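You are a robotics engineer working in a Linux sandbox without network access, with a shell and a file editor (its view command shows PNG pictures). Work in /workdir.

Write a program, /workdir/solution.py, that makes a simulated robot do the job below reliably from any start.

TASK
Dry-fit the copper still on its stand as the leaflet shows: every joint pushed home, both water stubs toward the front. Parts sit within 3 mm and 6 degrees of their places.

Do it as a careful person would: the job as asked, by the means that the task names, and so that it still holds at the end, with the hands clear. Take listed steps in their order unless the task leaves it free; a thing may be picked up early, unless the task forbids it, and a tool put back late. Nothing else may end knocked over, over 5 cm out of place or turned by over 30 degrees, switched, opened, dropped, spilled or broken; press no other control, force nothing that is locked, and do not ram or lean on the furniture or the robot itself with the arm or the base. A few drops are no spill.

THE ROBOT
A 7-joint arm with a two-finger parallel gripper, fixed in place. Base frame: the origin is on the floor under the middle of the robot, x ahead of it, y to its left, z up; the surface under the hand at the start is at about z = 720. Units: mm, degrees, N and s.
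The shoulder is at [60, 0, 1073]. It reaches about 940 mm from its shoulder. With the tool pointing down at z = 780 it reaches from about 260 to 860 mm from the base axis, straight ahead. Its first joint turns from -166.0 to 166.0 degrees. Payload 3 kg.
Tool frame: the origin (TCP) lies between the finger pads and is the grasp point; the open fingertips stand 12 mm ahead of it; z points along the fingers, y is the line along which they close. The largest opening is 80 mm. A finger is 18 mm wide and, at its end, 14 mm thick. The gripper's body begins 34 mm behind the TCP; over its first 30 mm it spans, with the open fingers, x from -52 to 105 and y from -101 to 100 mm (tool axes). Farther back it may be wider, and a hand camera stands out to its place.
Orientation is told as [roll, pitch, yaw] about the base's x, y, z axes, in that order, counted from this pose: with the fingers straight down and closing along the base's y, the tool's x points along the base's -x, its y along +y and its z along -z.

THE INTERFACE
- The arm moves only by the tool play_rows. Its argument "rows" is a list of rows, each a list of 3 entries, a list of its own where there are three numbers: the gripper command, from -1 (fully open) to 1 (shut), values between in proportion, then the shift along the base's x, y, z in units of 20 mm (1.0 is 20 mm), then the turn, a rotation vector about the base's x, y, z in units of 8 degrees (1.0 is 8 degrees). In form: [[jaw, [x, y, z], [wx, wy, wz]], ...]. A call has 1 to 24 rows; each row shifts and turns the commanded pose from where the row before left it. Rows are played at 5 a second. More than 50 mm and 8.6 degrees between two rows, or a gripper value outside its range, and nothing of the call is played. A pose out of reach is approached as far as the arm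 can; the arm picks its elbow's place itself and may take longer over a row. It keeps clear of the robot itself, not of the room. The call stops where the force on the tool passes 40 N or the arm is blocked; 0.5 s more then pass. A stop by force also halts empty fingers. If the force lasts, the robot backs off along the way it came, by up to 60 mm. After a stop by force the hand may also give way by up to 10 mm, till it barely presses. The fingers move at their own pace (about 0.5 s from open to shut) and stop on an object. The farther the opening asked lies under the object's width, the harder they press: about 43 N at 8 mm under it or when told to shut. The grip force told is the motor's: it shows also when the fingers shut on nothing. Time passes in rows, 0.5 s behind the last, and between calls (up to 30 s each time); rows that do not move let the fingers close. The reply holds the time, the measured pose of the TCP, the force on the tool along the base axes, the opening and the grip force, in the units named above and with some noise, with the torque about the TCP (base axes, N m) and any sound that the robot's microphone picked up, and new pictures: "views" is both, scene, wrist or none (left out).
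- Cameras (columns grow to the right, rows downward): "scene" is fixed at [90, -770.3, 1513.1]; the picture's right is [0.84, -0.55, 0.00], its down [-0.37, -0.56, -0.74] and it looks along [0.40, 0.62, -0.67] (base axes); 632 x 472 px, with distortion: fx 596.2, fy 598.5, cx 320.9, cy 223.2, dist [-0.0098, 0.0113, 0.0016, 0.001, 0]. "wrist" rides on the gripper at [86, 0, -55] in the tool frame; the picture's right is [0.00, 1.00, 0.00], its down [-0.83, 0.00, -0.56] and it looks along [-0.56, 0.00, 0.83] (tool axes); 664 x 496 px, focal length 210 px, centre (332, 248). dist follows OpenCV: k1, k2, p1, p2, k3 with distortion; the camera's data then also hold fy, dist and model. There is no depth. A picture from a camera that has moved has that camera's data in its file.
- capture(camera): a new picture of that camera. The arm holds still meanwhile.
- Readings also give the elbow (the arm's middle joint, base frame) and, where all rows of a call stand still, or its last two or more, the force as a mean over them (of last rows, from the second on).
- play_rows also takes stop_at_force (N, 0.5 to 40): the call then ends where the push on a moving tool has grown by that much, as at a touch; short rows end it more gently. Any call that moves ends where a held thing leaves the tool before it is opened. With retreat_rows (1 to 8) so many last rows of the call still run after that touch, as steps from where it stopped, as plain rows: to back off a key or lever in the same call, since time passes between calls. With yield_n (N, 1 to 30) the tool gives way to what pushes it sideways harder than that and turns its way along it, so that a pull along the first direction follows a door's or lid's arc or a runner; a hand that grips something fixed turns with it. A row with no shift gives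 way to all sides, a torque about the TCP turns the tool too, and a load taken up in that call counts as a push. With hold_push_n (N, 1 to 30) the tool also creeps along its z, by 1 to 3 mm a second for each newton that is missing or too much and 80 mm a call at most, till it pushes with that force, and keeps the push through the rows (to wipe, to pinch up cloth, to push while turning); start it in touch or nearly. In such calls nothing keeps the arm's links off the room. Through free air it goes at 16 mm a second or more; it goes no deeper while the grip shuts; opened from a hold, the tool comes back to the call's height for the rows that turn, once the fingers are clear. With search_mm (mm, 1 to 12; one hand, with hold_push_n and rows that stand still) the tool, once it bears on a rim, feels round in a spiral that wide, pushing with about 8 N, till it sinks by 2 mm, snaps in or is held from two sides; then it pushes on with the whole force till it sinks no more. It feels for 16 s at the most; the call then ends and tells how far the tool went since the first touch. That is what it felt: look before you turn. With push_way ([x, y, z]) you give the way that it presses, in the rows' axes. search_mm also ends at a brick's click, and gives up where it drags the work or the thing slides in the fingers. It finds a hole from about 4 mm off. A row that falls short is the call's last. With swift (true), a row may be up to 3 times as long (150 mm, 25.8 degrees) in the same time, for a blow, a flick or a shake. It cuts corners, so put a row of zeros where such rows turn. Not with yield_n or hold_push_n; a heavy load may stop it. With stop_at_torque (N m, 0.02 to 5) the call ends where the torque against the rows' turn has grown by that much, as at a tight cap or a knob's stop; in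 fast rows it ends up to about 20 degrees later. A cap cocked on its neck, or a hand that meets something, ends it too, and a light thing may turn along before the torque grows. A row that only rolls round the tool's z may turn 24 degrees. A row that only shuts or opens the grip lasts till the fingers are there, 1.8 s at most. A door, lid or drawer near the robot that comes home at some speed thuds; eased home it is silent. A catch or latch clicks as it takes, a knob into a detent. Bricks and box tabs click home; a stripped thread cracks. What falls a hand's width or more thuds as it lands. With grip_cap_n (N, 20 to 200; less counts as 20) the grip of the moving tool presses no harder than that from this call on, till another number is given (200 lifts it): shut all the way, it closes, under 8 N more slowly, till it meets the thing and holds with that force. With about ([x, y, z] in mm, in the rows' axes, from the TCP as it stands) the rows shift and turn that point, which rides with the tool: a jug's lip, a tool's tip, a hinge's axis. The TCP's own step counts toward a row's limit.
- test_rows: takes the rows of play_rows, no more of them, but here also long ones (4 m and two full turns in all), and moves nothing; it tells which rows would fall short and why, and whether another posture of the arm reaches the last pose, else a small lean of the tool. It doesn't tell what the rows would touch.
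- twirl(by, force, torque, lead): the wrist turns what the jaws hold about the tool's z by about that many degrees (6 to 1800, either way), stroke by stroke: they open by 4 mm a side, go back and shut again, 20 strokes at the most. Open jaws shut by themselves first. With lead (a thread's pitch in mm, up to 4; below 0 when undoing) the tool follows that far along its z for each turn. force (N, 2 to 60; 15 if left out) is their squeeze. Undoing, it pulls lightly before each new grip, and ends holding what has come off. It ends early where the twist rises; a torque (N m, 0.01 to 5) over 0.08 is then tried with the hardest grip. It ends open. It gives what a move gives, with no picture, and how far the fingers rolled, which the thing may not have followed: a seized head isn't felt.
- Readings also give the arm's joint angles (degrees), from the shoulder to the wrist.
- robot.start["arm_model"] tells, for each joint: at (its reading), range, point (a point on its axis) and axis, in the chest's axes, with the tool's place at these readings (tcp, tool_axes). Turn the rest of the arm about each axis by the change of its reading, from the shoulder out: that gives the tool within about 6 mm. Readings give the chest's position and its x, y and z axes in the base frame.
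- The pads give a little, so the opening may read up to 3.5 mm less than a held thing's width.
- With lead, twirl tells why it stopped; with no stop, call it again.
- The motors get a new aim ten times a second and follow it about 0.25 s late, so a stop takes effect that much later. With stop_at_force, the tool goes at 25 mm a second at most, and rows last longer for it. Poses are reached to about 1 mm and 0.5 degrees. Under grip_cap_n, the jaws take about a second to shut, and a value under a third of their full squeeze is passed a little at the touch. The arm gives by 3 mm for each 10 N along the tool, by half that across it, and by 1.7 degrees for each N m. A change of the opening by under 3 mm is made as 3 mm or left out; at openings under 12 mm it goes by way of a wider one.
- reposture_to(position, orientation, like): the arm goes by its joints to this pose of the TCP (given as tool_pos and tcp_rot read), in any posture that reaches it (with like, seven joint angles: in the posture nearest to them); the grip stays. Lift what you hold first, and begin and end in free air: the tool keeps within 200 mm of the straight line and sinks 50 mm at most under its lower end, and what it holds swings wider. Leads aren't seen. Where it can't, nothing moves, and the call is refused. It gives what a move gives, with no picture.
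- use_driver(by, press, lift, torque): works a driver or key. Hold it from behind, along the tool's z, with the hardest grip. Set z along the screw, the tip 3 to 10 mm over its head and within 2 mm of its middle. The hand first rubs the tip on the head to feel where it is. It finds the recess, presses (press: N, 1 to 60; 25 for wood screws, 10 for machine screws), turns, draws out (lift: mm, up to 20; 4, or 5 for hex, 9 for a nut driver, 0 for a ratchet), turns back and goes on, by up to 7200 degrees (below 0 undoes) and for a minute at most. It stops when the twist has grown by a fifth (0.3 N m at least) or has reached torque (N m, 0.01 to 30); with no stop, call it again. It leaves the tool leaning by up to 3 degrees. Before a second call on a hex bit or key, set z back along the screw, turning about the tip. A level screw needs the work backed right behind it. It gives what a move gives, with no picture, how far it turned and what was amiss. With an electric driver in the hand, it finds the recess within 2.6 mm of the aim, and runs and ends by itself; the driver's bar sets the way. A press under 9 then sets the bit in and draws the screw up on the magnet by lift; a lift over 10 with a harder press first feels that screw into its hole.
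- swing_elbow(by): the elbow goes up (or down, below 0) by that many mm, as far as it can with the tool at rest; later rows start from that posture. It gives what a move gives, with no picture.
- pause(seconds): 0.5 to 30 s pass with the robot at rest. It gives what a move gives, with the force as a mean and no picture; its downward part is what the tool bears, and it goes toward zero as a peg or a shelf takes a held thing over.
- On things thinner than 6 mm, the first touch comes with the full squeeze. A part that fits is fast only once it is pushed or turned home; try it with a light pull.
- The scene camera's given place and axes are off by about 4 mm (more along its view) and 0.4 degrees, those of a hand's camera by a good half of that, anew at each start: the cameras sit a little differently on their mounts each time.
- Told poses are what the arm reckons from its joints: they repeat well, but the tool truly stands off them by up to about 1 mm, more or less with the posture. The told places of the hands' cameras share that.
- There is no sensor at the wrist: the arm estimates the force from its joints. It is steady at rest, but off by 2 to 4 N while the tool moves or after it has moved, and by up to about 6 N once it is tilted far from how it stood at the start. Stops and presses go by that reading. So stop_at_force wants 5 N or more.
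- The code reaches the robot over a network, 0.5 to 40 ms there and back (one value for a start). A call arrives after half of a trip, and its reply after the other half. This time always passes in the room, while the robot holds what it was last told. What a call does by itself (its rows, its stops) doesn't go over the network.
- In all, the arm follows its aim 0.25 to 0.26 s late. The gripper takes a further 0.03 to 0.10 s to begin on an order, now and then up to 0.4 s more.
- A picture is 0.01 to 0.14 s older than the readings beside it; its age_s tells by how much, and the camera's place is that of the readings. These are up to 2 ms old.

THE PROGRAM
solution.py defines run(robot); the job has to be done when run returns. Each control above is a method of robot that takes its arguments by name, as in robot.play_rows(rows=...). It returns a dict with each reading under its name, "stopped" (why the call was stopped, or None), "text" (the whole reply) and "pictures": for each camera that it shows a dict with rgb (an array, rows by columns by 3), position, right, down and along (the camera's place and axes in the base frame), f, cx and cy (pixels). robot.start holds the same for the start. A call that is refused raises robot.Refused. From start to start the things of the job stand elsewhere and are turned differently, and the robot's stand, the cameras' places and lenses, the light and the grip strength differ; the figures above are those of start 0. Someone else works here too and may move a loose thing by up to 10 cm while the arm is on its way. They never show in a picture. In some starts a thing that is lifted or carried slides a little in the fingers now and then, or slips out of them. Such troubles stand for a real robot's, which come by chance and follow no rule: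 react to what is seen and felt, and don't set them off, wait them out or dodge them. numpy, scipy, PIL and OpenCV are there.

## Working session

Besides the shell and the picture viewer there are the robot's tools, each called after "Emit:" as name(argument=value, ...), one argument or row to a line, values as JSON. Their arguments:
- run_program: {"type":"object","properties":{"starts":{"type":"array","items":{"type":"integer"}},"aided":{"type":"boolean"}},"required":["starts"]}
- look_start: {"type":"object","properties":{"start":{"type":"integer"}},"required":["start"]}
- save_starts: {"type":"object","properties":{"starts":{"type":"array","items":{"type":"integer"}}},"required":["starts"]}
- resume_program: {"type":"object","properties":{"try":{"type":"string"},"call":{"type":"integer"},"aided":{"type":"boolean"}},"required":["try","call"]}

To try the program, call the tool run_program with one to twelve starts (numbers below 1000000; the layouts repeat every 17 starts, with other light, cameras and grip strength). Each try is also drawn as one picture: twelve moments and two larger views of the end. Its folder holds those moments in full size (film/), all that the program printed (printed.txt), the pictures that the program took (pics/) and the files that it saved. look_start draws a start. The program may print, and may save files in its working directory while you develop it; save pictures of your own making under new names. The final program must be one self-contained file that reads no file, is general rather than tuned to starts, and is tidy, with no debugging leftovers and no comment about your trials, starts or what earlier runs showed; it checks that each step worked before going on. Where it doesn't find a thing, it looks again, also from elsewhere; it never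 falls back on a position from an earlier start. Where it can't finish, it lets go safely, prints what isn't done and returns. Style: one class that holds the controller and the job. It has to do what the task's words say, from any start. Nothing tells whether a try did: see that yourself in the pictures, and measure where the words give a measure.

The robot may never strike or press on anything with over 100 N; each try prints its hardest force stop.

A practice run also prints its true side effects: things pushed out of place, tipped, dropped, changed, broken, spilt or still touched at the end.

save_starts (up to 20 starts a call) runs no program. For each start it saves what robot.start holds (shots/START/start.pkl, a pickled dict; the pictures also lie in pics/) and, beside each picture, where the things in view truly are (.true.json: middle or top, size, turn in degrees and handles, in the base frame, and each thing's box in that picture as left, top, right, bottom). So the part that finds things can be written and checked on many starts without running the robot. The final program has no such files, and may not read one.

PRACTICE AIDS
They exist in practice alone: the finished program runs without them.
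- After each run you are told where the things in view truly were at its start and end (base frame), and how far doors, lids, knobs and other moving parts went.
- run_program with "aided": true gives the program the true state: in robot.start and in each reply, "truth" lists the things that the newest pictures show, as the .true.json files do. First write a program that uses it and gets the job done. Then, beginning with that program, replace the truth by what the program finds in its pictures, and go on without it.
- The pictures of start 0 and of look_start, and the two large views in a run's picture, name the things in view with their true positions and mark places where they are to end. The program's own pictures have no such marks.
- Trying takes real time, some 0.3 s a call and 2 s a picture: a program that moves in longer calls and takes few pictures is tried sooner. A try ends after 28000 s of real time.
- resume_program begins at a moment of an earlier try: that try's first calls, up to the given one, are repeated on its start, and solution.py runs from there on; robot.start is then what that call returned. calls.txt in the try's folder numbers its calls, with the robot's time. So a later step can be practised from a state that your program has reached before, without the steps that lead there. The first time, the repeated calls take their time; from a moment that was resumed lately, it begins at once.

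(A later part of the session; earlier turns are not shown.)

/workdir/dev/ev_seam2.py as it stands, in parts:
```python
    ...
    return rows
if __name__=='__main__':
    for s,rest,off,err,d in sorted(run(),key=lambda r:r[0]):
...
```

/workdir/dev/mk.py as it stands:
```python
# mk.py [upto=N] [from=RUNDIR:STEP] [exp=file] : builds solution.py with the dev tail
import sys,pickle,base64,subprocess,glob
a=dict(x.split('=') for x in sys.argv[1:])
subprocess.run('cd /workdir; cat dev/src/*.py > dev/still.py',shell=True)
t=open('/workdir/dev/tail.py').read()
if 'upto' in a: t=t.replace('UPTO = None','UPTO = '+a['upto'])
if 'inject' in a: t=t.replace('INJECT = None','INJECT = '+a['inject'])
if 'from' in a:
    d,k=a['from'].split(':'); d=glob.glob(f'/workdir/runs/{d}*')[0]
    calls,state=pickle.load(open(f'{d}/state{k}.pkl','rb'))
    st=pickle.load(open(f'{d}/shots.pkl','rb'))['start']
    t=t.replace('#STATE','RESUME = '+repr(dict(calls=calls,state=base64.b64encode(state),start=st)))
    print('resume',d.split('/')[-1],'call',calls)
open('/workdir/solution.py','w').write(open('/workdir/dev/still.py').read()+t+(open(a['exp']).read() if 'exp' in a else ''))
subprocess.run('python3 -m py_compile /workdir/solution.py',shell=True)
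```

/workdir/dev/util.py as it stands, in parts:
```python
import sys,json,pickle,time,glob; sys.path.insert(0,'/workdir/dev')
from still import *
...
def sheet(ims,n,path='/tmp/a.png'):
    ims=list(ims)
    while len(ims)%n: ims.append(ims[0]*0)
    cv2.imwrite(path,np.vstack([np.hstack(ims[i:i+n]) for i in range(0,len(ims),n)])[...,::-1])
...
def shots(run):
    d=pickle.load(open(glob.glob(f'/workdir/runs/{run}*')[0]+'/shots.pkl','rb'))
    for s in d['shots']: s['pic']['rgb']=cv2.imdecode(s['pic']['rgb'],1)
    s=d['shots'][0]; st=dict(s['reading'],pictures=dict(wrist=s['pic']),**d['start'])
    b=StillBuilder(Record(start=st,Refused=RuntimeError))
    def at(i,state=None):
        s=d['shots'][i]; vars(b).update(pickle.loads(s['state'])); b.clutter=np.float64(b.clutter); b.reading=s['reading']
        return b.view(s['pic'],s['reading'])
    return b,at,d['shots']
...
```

View /workdir/runs/029_start204/film.png

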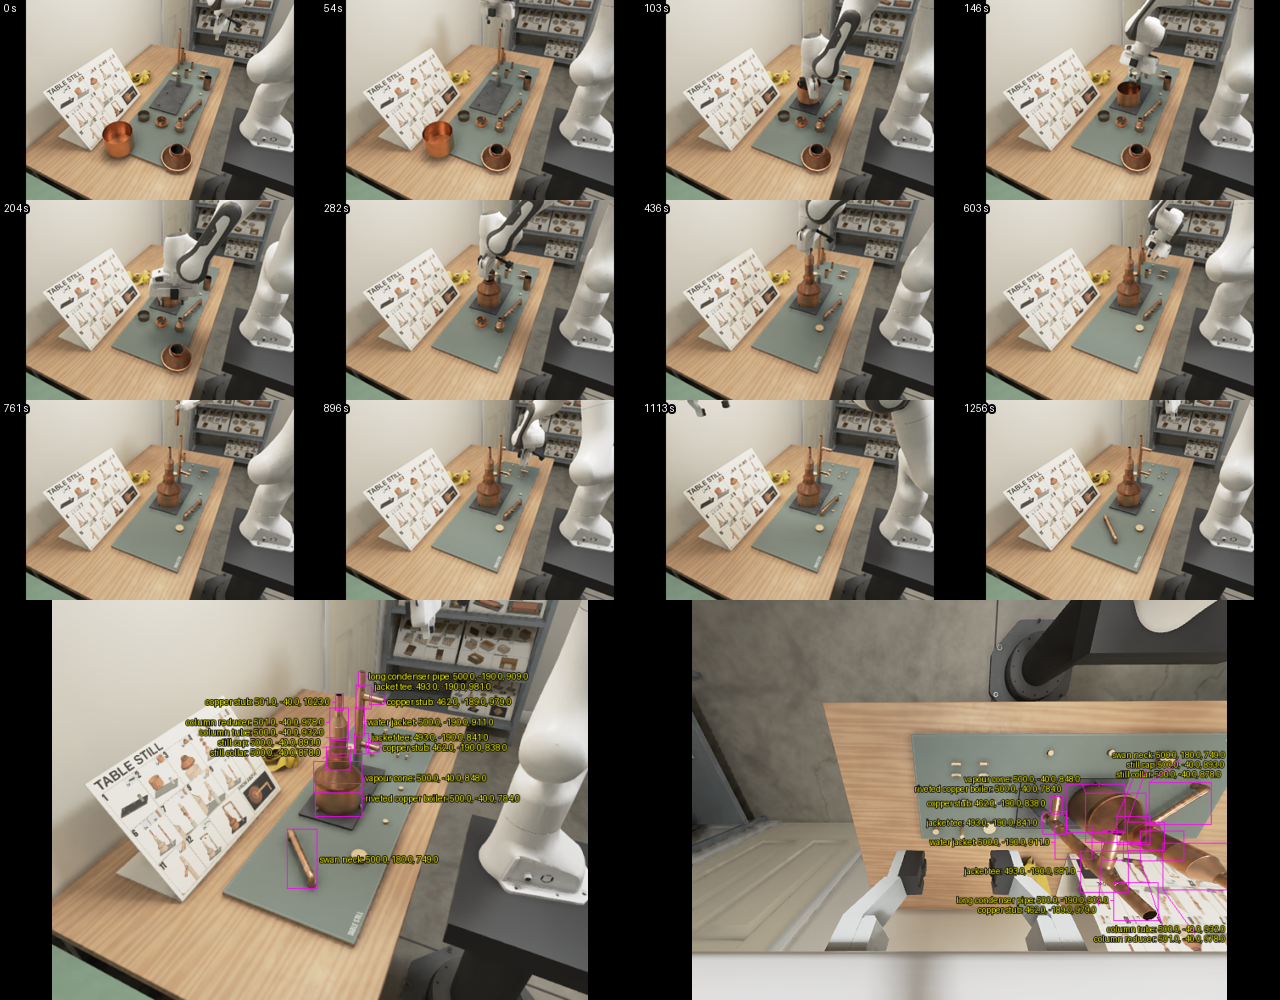

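View /workdir/runs/029_start211/film.png

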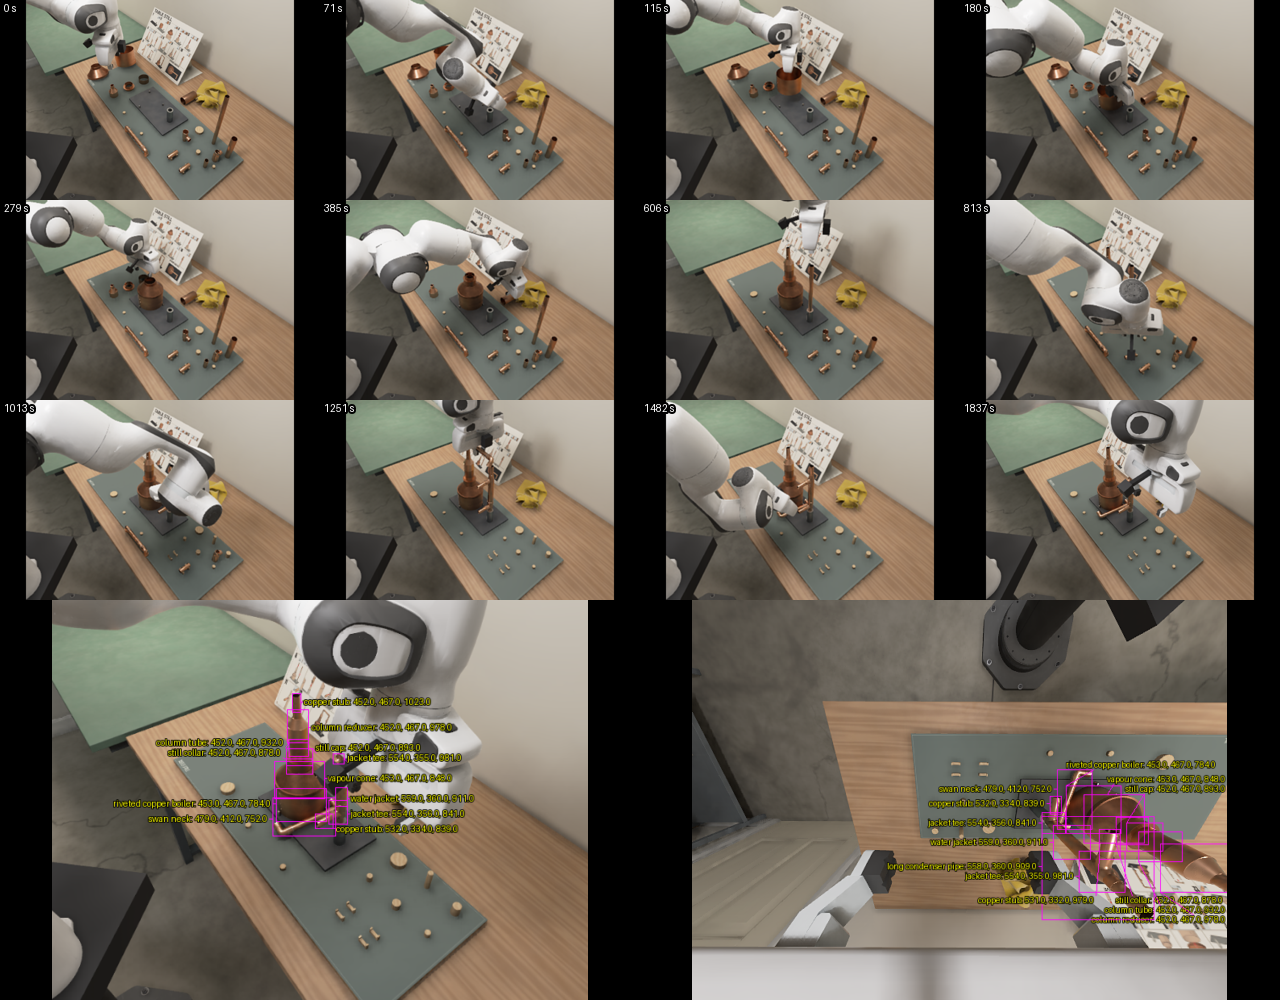

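```bash
cd /workdir; python3 dev/mk.py; sed -n '655,753p' runs/029_start204/calls.txt | awk '{printf "%s:%s:%s ", $1,$2,substr($4,1,4)}'; echo; sed -n '740,1074p' runs/029_start211/calls.txt | awk '{printf "%s:%d:%s ", $1,$2,substr($4,1,1)}'
```

```text
655:1041.8:play 656:1042.5:play 657:1042.6:capt 658:1044.2:repo 659:1044.9:play 660:1044.9:capt 661:1047.0:play 662:1047.7:play 663:1047.7:capt 664:1049.7:repo 665:1050.5:play 666:1050.5:capt 667:1052.5:play 668:1053.2:play 669:1053.3:capt 670:1056.1:play 671:1056.8:play 672:1056.8:capt 673:1059.0:play 674:1059.8:play 675:1059.8:capt 676:1062.1:play 677:1063.6:play 678:1063.7:capt 679:1065.7:play 680:1066.4:play 681:1066.5:capt 682:1079.4:play 683:1081.0:play 684:1082.5:play 685:1094.8:play 686:1096.4:play 687:1097.9:play 688:1113.0:play 689:1128.9:play 690:1131.0:repo 691:1133.0:play 692:1135.0:repo 693:1137.4:play 694:1142.8:play 695:1143.6:play 696:1147.0:repo 697:1149.4:play 698:1151.3:repo 699:1153.5:play 700:1155.3:play 701:1155.3:capt 702:1156.8:play 703:1156.8:capt 704:1157.5:play 705:1158.8:play 706:1171.6:repo 707:1173.4:play 708:1173.4:capt 709:1174.8:play 710:1174.8:capt 711:1175.6:play 712:1176.8:play 713:1191.7:repo 714:1193.3:repo 715:1194.0:play 716:1196.9:play 717:1198.8:repo 718:1200.5:repo 719:1202.1:repo 720:1203.6:repo 721:1205.2:repo 722:1206.8:repo 723:1208.4:repo 724:1209.1:play 725:1210.7:play 726:1212.4:play 727:1212.5:capt 728:1214.2:play 729:1214.3:capt 730:1215.2:play 731:1216.9:play 732:1217.8:play 733:1218.7:play 734:1220.9:play 735:1221.8:play 736:1222.7:play 737:1222.7:capt 738:1224.3:play 739:1228.8:play 740:1230.7:repo 741:1235.9:play 742:1237.7:repo 743:1239.5:play 744:1240.6:play 745:1240.6:capt 746:1242.0:play 747:1245.6:play 748:1246.6:play 749:1248.1:play 750:1250.8:play 751:1255.4:play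 752:1256.2:play 753:1256.2:capt 
740:1229:c 741:1230:p 742:1234:p 743:1237:p 744:1239:p 745:1239:c 746:1242:p 747:1242:c 748:1243:p 749:1245:p 750:1246:p 751:1247:p 752:1247:p 753:1250:p 754:1251:p 755:1252:p 756:1253:p 757:1254:p 758:1256:p 759:1257:p 760:1261:p 761:1262:p 762:1263:p 763:1265:p 764:1265:c 765:1267:p 766:1267:c 767:1269:p 768:1272:p 769:1272:p 770:1272:c 771:1275:p 772:1276:r 773:1277:p 774:1277:c 775:1280:p 776:1281:p 777:1281:c 778:1283:p 779:1284:p 780:1286:p 781:1290:p 782:1291:p 783:1291:c 784:1294:p 785:1295:p 786:1295:c 787:1297:p 788:1298:p 789:1298:c 790:1302:r 791:1303:p 792:1305:p 793:1305:c 794:1307:p 795:1308:p 796:1308:c 797:1310:p 798:1310:p 799:1310:c 800:1312:p 801:1313:p 802:1313:c 803:1316:r 804:1317:p 805:1317:c 806:1319:p 807:1320:p 808:1320:c 809:1323:p 810:1324:p 811:1324:c 812:1326:p 813:1327:p 814:1327:c 815:1329:p 816:1330:p 817:1330:c 818:1342:p 819:1344:r 820:1345:r 821:1347:r 822:1349:p 823:1350:r 824:1352:p 825:1352:p 826:1352:c 827:1354:p 828:1356:p 829:1358:r 830:1359:p 831:1359:c 832:1361:p 833:1364:p 834:1365:r 835:1366:p 836:1366:c 837:1397:p 838:1399:p 839:1400:p 840:1403:p 841:1404:p 842:1404:c 843:1406:p 844:1407:p 845:1407:c 846:1409:p 847:1410:p 848:1410:c 849:1412:p 850:1413:p 851:1413:c 852:1415:r 853:1415:p 854:1415:c 855:1417:p 856:1418:p 857:1418:c 858:1420:p 859:1421:p 860:1421:c 861:1423:p 862:1424:p 863:1424:c 864:1426:p 865:1427:p 866:1427:c 867:1440:p 868:1442:p 869:1443:p 870:1443:c 871:1444:p 872:1444:c 873:1446:r 874:1448:r 875:1450:r 876:1450:p 877:1450:c 878:1482:p 879:1483:p 880:1485:p 881:1487:p 882:1488:p 883:1490:r 884:1492:r 885:1493:p 886:1494:r 887:1495:p 888:1495:c 889:1497:p 890:1498:p 891:1498:c 892:1500:p 893:1501:p 894:1501:c 895:1503:p 896:1504:p 897:1504:c 898:1506:r 899:1507:p 900:1507:p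 901:1507:c 902:1509:p 903:1510:p 904:1510:c 905:1512:p 906:1513:p 907:1513:c 908:1515:p 909:1516:p 910:1516:c 911:1518:p 912:1519:p 913:1519:c 914:1530:p 915:1531:p 916:1532:p 917:1532:c 918:1533:p 919:1533:c 920:1535:r 921:1536:p 922:1538:p 923:1538:p 924:1538:c 925:1569:p 926:1571:p 927:1572:p 928:1574:r 929:1576:r 930:1577:r 931:1578:p 932:1578:c 933:1580:p 934:1581:p 935:1581:c 936:1583:p 937:1584:p 938:1584:c 939:1586:p 940:1586:p 941:1586:c 942:1588:r 943:1589:p 944:1590:p 945:1590:c 946:1592:p 947:1592:p 948:1592:c 949:1595:p 950:1597:p 951:1597:c 952:1599:p 953:1600:p 954:1600:c 955:1603:p 956:1604:p 957:1604:c 958:1614:p 959:1616:r 960:1618:r 961:1619:r 962:1621:r 963:1623:p 964:1624:p 965:1624:c 966:1625:p 967:1628:p 968:1628:p 969:1628:c 970:1630:p 971:1633:p 972:1635:r 973:1636:p 974:1637:p 975:1637:c 976:1668:p 977:1669:p 978:1671:p 979:1674:p 980:1675:p 981:1675:c 982:1677:p 983:1678:p 984:1678:c 985:1680:p 986:1681:p 987:1681:c 988:1683:p 989:1683:p 990:1683:c 991:1685:r 992:1686:p 993:1686:c 994:1688:p 995:1688:p 996:1688:c 997:1691:p 998:1693:p 999:1693:c 1000:1695:p 1001:1696:p 1002:1696:c 1003:1698:p 1004:1699:p 1005:1699:c 1006:1709:p 1007:1712:p 1008:1713:p 1009:1714:p 1010:1714:c 1011:1717:p 1012:1718:r 1013:1719:p 1014:1720:p 1015:1720:c 1016:1722:r 1017:1723:p 1018:1725:r 1019:1727:r 1020:1728:p 1021:1728:p 1022:1729:p 1023:1729:c 1024:1760:p 1025:1762:p 1026:1763:p 1027:1765:p 1028:1767:p 1029:1769:p 1030:1769:p 1031:1769:c 1032:1771:p 1033:1772:p 1034:1772:c 1035:1774:p 1036:1775:p 1037:1775:c 1038:1777:p 1039:1778:p 1040:1778:c 1041:1779:r 1042:1780:p 1043:1780:c 1044:1782:p 1045:1783:p 1046:1783:c 1047:1785:p 1048:1786:p 1049:1786:c 1050:1788:p 1051:1789:p 1052:1789:c 1053:1792:p 1054:1793:p 1055:1793:c 1056:1802:p 1057:1804:p 1058:1806:r 1059:1808:p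 1060:1808:p 1061:1808:c 1062:1809:p 1063:1810:p 1064:1810:c 1065:1811:p 1066:1813:p 1067:1815:r 1068:1816:p 1069:1817:p 1070:1817:c 1071:1833:p 1072:1836:p 1073:1836:p 1074:1836:c 
```

Emit:
run_program(
  starts=[204,211],
)

```text
start 204: the program ran to its end; ended at 965 s after 644 calls; force stops 0; side effects: none; picture: runs/030_start204/film.png
truly, at the start (base frame, mm): riveted copper boiler middle [579.0, 306.0, 774.0], turned 149.0 degrees; vapour cone middle [339.0, 268.0, 761.0], turned 165.0 degrees; still collar middle [565.0, 120.0, 745.0], turned -90.0 degrees; still cap middle [470.0, 120.0, 745.0], turned -90.0 degrees; column tube middle [344.0, -240.0, 772.0], turned -65.0 degrees; column reducer middle [380.0, 120.0, 766.0], turned -90.0 degrees; copper stub middle [491.0, -435.0, 755.0], turned -170.0 degrees; long condenser pipe middle [575.0, -390.0, 869.0], turned -90.0 degrees; jacket tee middle [490.0, -312.0, 761.0], turned -90.0 degrees; water jacket middle [575.0, -465.0, 792.0], turned -90.0 degrees; jacket tee middle [589.0, -544.0, 749.0], turned -28.0 degrees; copper stub middle [400.0, -335.0, 748.0], turned -90.0 degrees; copper stub middle [400.0, -405.0, 748.0], turned -90.0 degrees; swan neck middle [359.0, -20.0, 749.0], turned 75.0 degrees; still stand middle [500.0, -95.0, 772.0], turned -90.0 degrees; still kit board middle [465.0, -95.0, 751.0], turned -90.0 degrees
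truly, at the end (base frame, mm): riveted copper boiler middle [500.0, -40.0, 784.0], turned -90.0 degrees; vapour cone middle [499.0, -40.0, 848.0], turned 136.0 degrees; still collar middle [500.0, -40.0, 878.0], turned 166.0 degrees; still cap middle [500.0, -40.0, 893.0], turned -104.0 degrees; column tube middle [500.0, -40.0, 932.0], turned 101.0 degrees; column reducer middle [501.0, -40.0, 978.0], turned -179.0 degrees; copper stub middle [501.0, -40.0, 1023.0], turned -62.0 degrees; long condenser pipe middle [500.0, -190.0, 909.0], turned -104.0 degrees; jacket tee middle [493.0, -190.0, 841.0], turned 180.0 degrees; water jacket middle [500.0, -190.0, 911.0], turned -120.0 degrees; jacket tee middle [493.0, -190.0, 981.0], turned 180.0 degrees; copper stub middle [462.0, -190.0, 838.0], turned -87.0 degrees; copper stub middle [461.0, -190.0, 979.0], turned -79.0 degrees; swan neck middle [500.0, -115.0, 1050.0], turned -90.0 degrees
The still is dry-fitted.
fitted 14 t 964.6 real 1548 pics 128

start 211: the program ran to its end; ended at 1243 s after 800 calls; force stops 0; side effects: none; picture: runs/030_start211/film.png
truly, at the start (base frame, mm): riveted copper boiler middle [238.0, 792.0, 772.0], turned 79.0 degrees; vapour cone middle [109.0, 654.0, 760.0], turned -32.0 degrees; still collar middle [385.0, 626.0, 745.0], turned -45.0 degrees; still cap middle [318.0, 559.0, 745.0], turned -45.0 degrees; column tube middle [638.0, 522.0, 740.0], turned -45.0 degrees; column reducer middle [255.0, 495.0, 766.0], turned -45.0 degrees; copper stub middle [717.0, 163.0, 755.0], turned -79.0 degrees; long condenser pipe middle [753.0, 272.0, 869.0], turned -45.0 degrees; jacket tee middle [638.0, 267.0, 761.0], turned -45.0 degrees; water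 jacket middle [806.0, 219.0, 792.0], turned -45.0 degrees; jacket tee middle [761.0, 202.0, 761.0], turned 45.0 degrees; copper stub middle [590.0, 187.0, 748.0], turned -45.0 degrees; copper stub middle [640.0, 138.0, 748.0], turned -45.0 degrees; swan neck middle [431.0, 233.0, 749.0], turned 135.0 degrees; still kit board middle [467.0, 403.0, 751.0], turned -45.0 degrees; still stand middle [491.0, 428.0, 772.0], turned -45.0 degrees
truly, at the end (base frame, mm): riveted copper boiler middle [453.0, 466.0, 784.0], turned -45.0 degrees; vapour cone middle [453.0, 467.0, 848.0], turned 87.0 degrees; still collar middle [453.0, 467.0, 878.0], turned 135.0 degrees; still cap middle [453.0, 467.0, 893.0], turned 120.0 degrees; column tube middle [452.0, 468.0, 932.0], turned 101.0 degrees; column reducer middle [452.0, 467.0, 978.0], turned -15.0 degrees; copper stub middle [453.0, 468.0, 1023.0], turned 131.0 degrees; long condenser pipe middle [559.0, 361.0, 909.0], turned -105.0 degrees; jacket tee middle [554.0, 356.0, 841.0], turned -135.0 degrees; water jacket middle [559.0, 361.0, 911.0], turned -1.0 degrees; jacket tee middle [554.0, 356.0, 981.0], turned -133.0 degrees; copper stub middle [532.0, 334.0, 839.0], turned -42.0 degrees; copper stub middle [532.0, 333.0, 979.0], turned -34.0 degrees; swan neck middle [506.0, 415.0, 1050.0], turned -45.0 degrees
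The still is dry-fitted.
fitted 14 t 1243.3 real 1959 pics 157
```

```bash
cd /workdir; cat runs/029_start204/pics/804_wrist.json | head -c 700; echo; cat > dev/pics.py <<'E'
# pics.py RUN FIRST LAST [step]: contact sheet of the pictures that a clean run took (by capture call numbers)
import sys; sys.path.insert(0,'/workdir/dev')
from util import *
def captures(run):
    d=glob.glob(f'/workdir/runs/{run}*')[0]
    calls=[int(l.split()[0]) for l in open(d+'/calls.txt') if 'capture' in l]
    files=sorted(glob.glob(d+'/pics/*.png'),key=lambda f:int(f.split('/')[-1].split('_')[0]))
    files=[f for f in files if not f.split('/')[-1].startswith('000')]
    return list(zip(calls[::-1],files[::-1]))[::-1]
if __name__=='__main__':
    ims=[]
    for c,f in captures(sys.argv[1]):
        if int(sys.argv[2])<=c<=int(sys.argv[3]):
            im=cv2.resize(cv2.imread(f)[:430,:,::-1],None,fx=.5,fy=.5,interpolation=cv2.INTER_AREA).copy(); cv2.putText(im,str(c),(4,16),0,.6,(255,255,0),2); ims.append(im)
    sheet(ims[::int(sys.argv[4]) if len(sys.argv)>4 else 1],5)
E
python3 dev/pics.py 029_start204 570 753
```

```text
{"position": [552.2, 175.8, 874.4], "right": [-0.6396, -0.6417, 0.4233], "down": [-0.5743, 0.7649, 0.2918], "along": [-0.511, -0.0564, -0.8577], "f": 209.6, "cx": 332.0, "cy": 248.0, "age_s": 0.018}
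```

View /tmp/a.png

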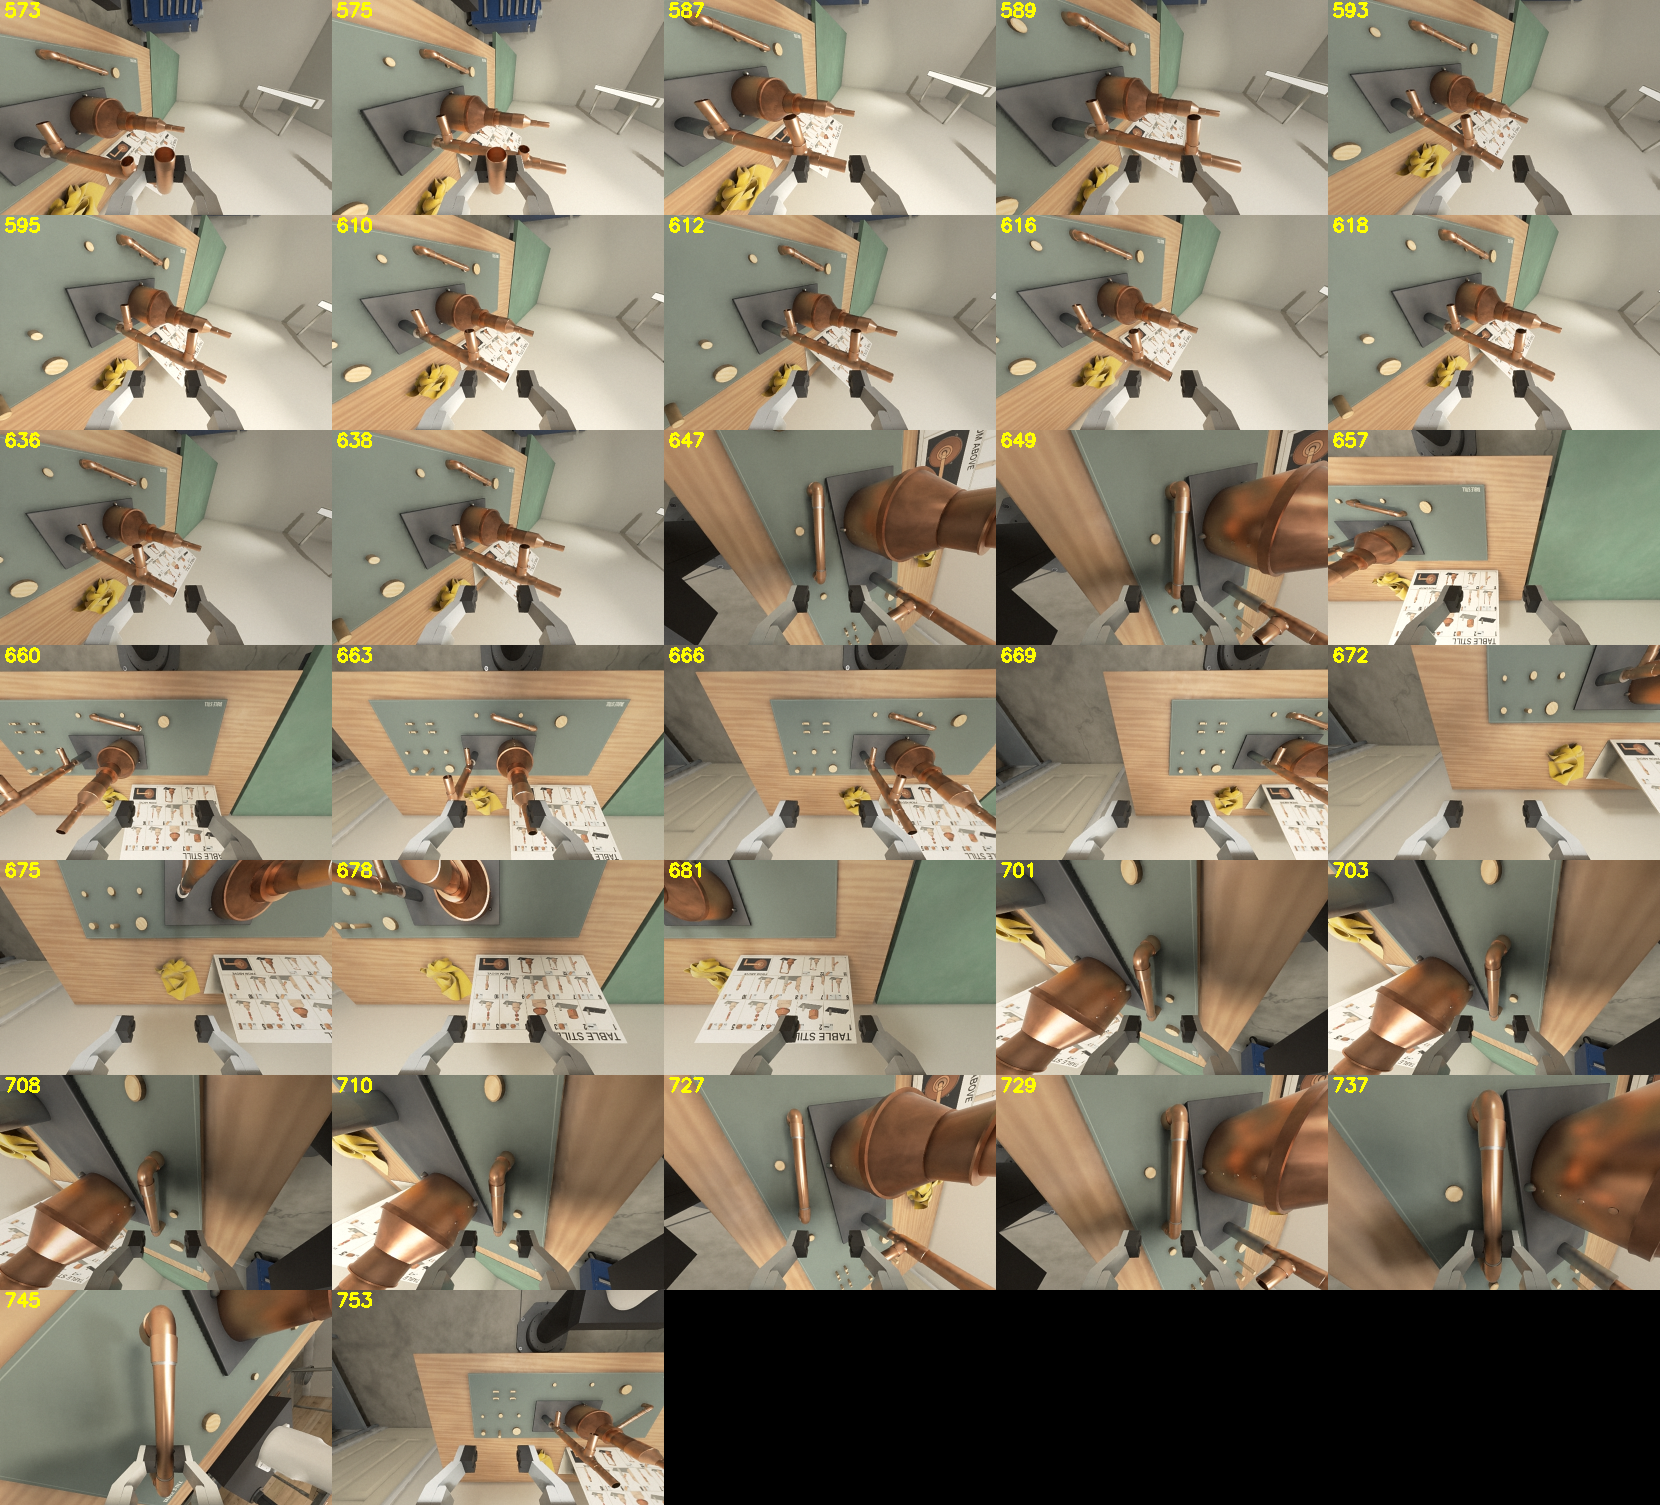

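```bash
cd /workdir; python3 dev/pics.py 029_start211 725 880
```

```text
(no output)
```

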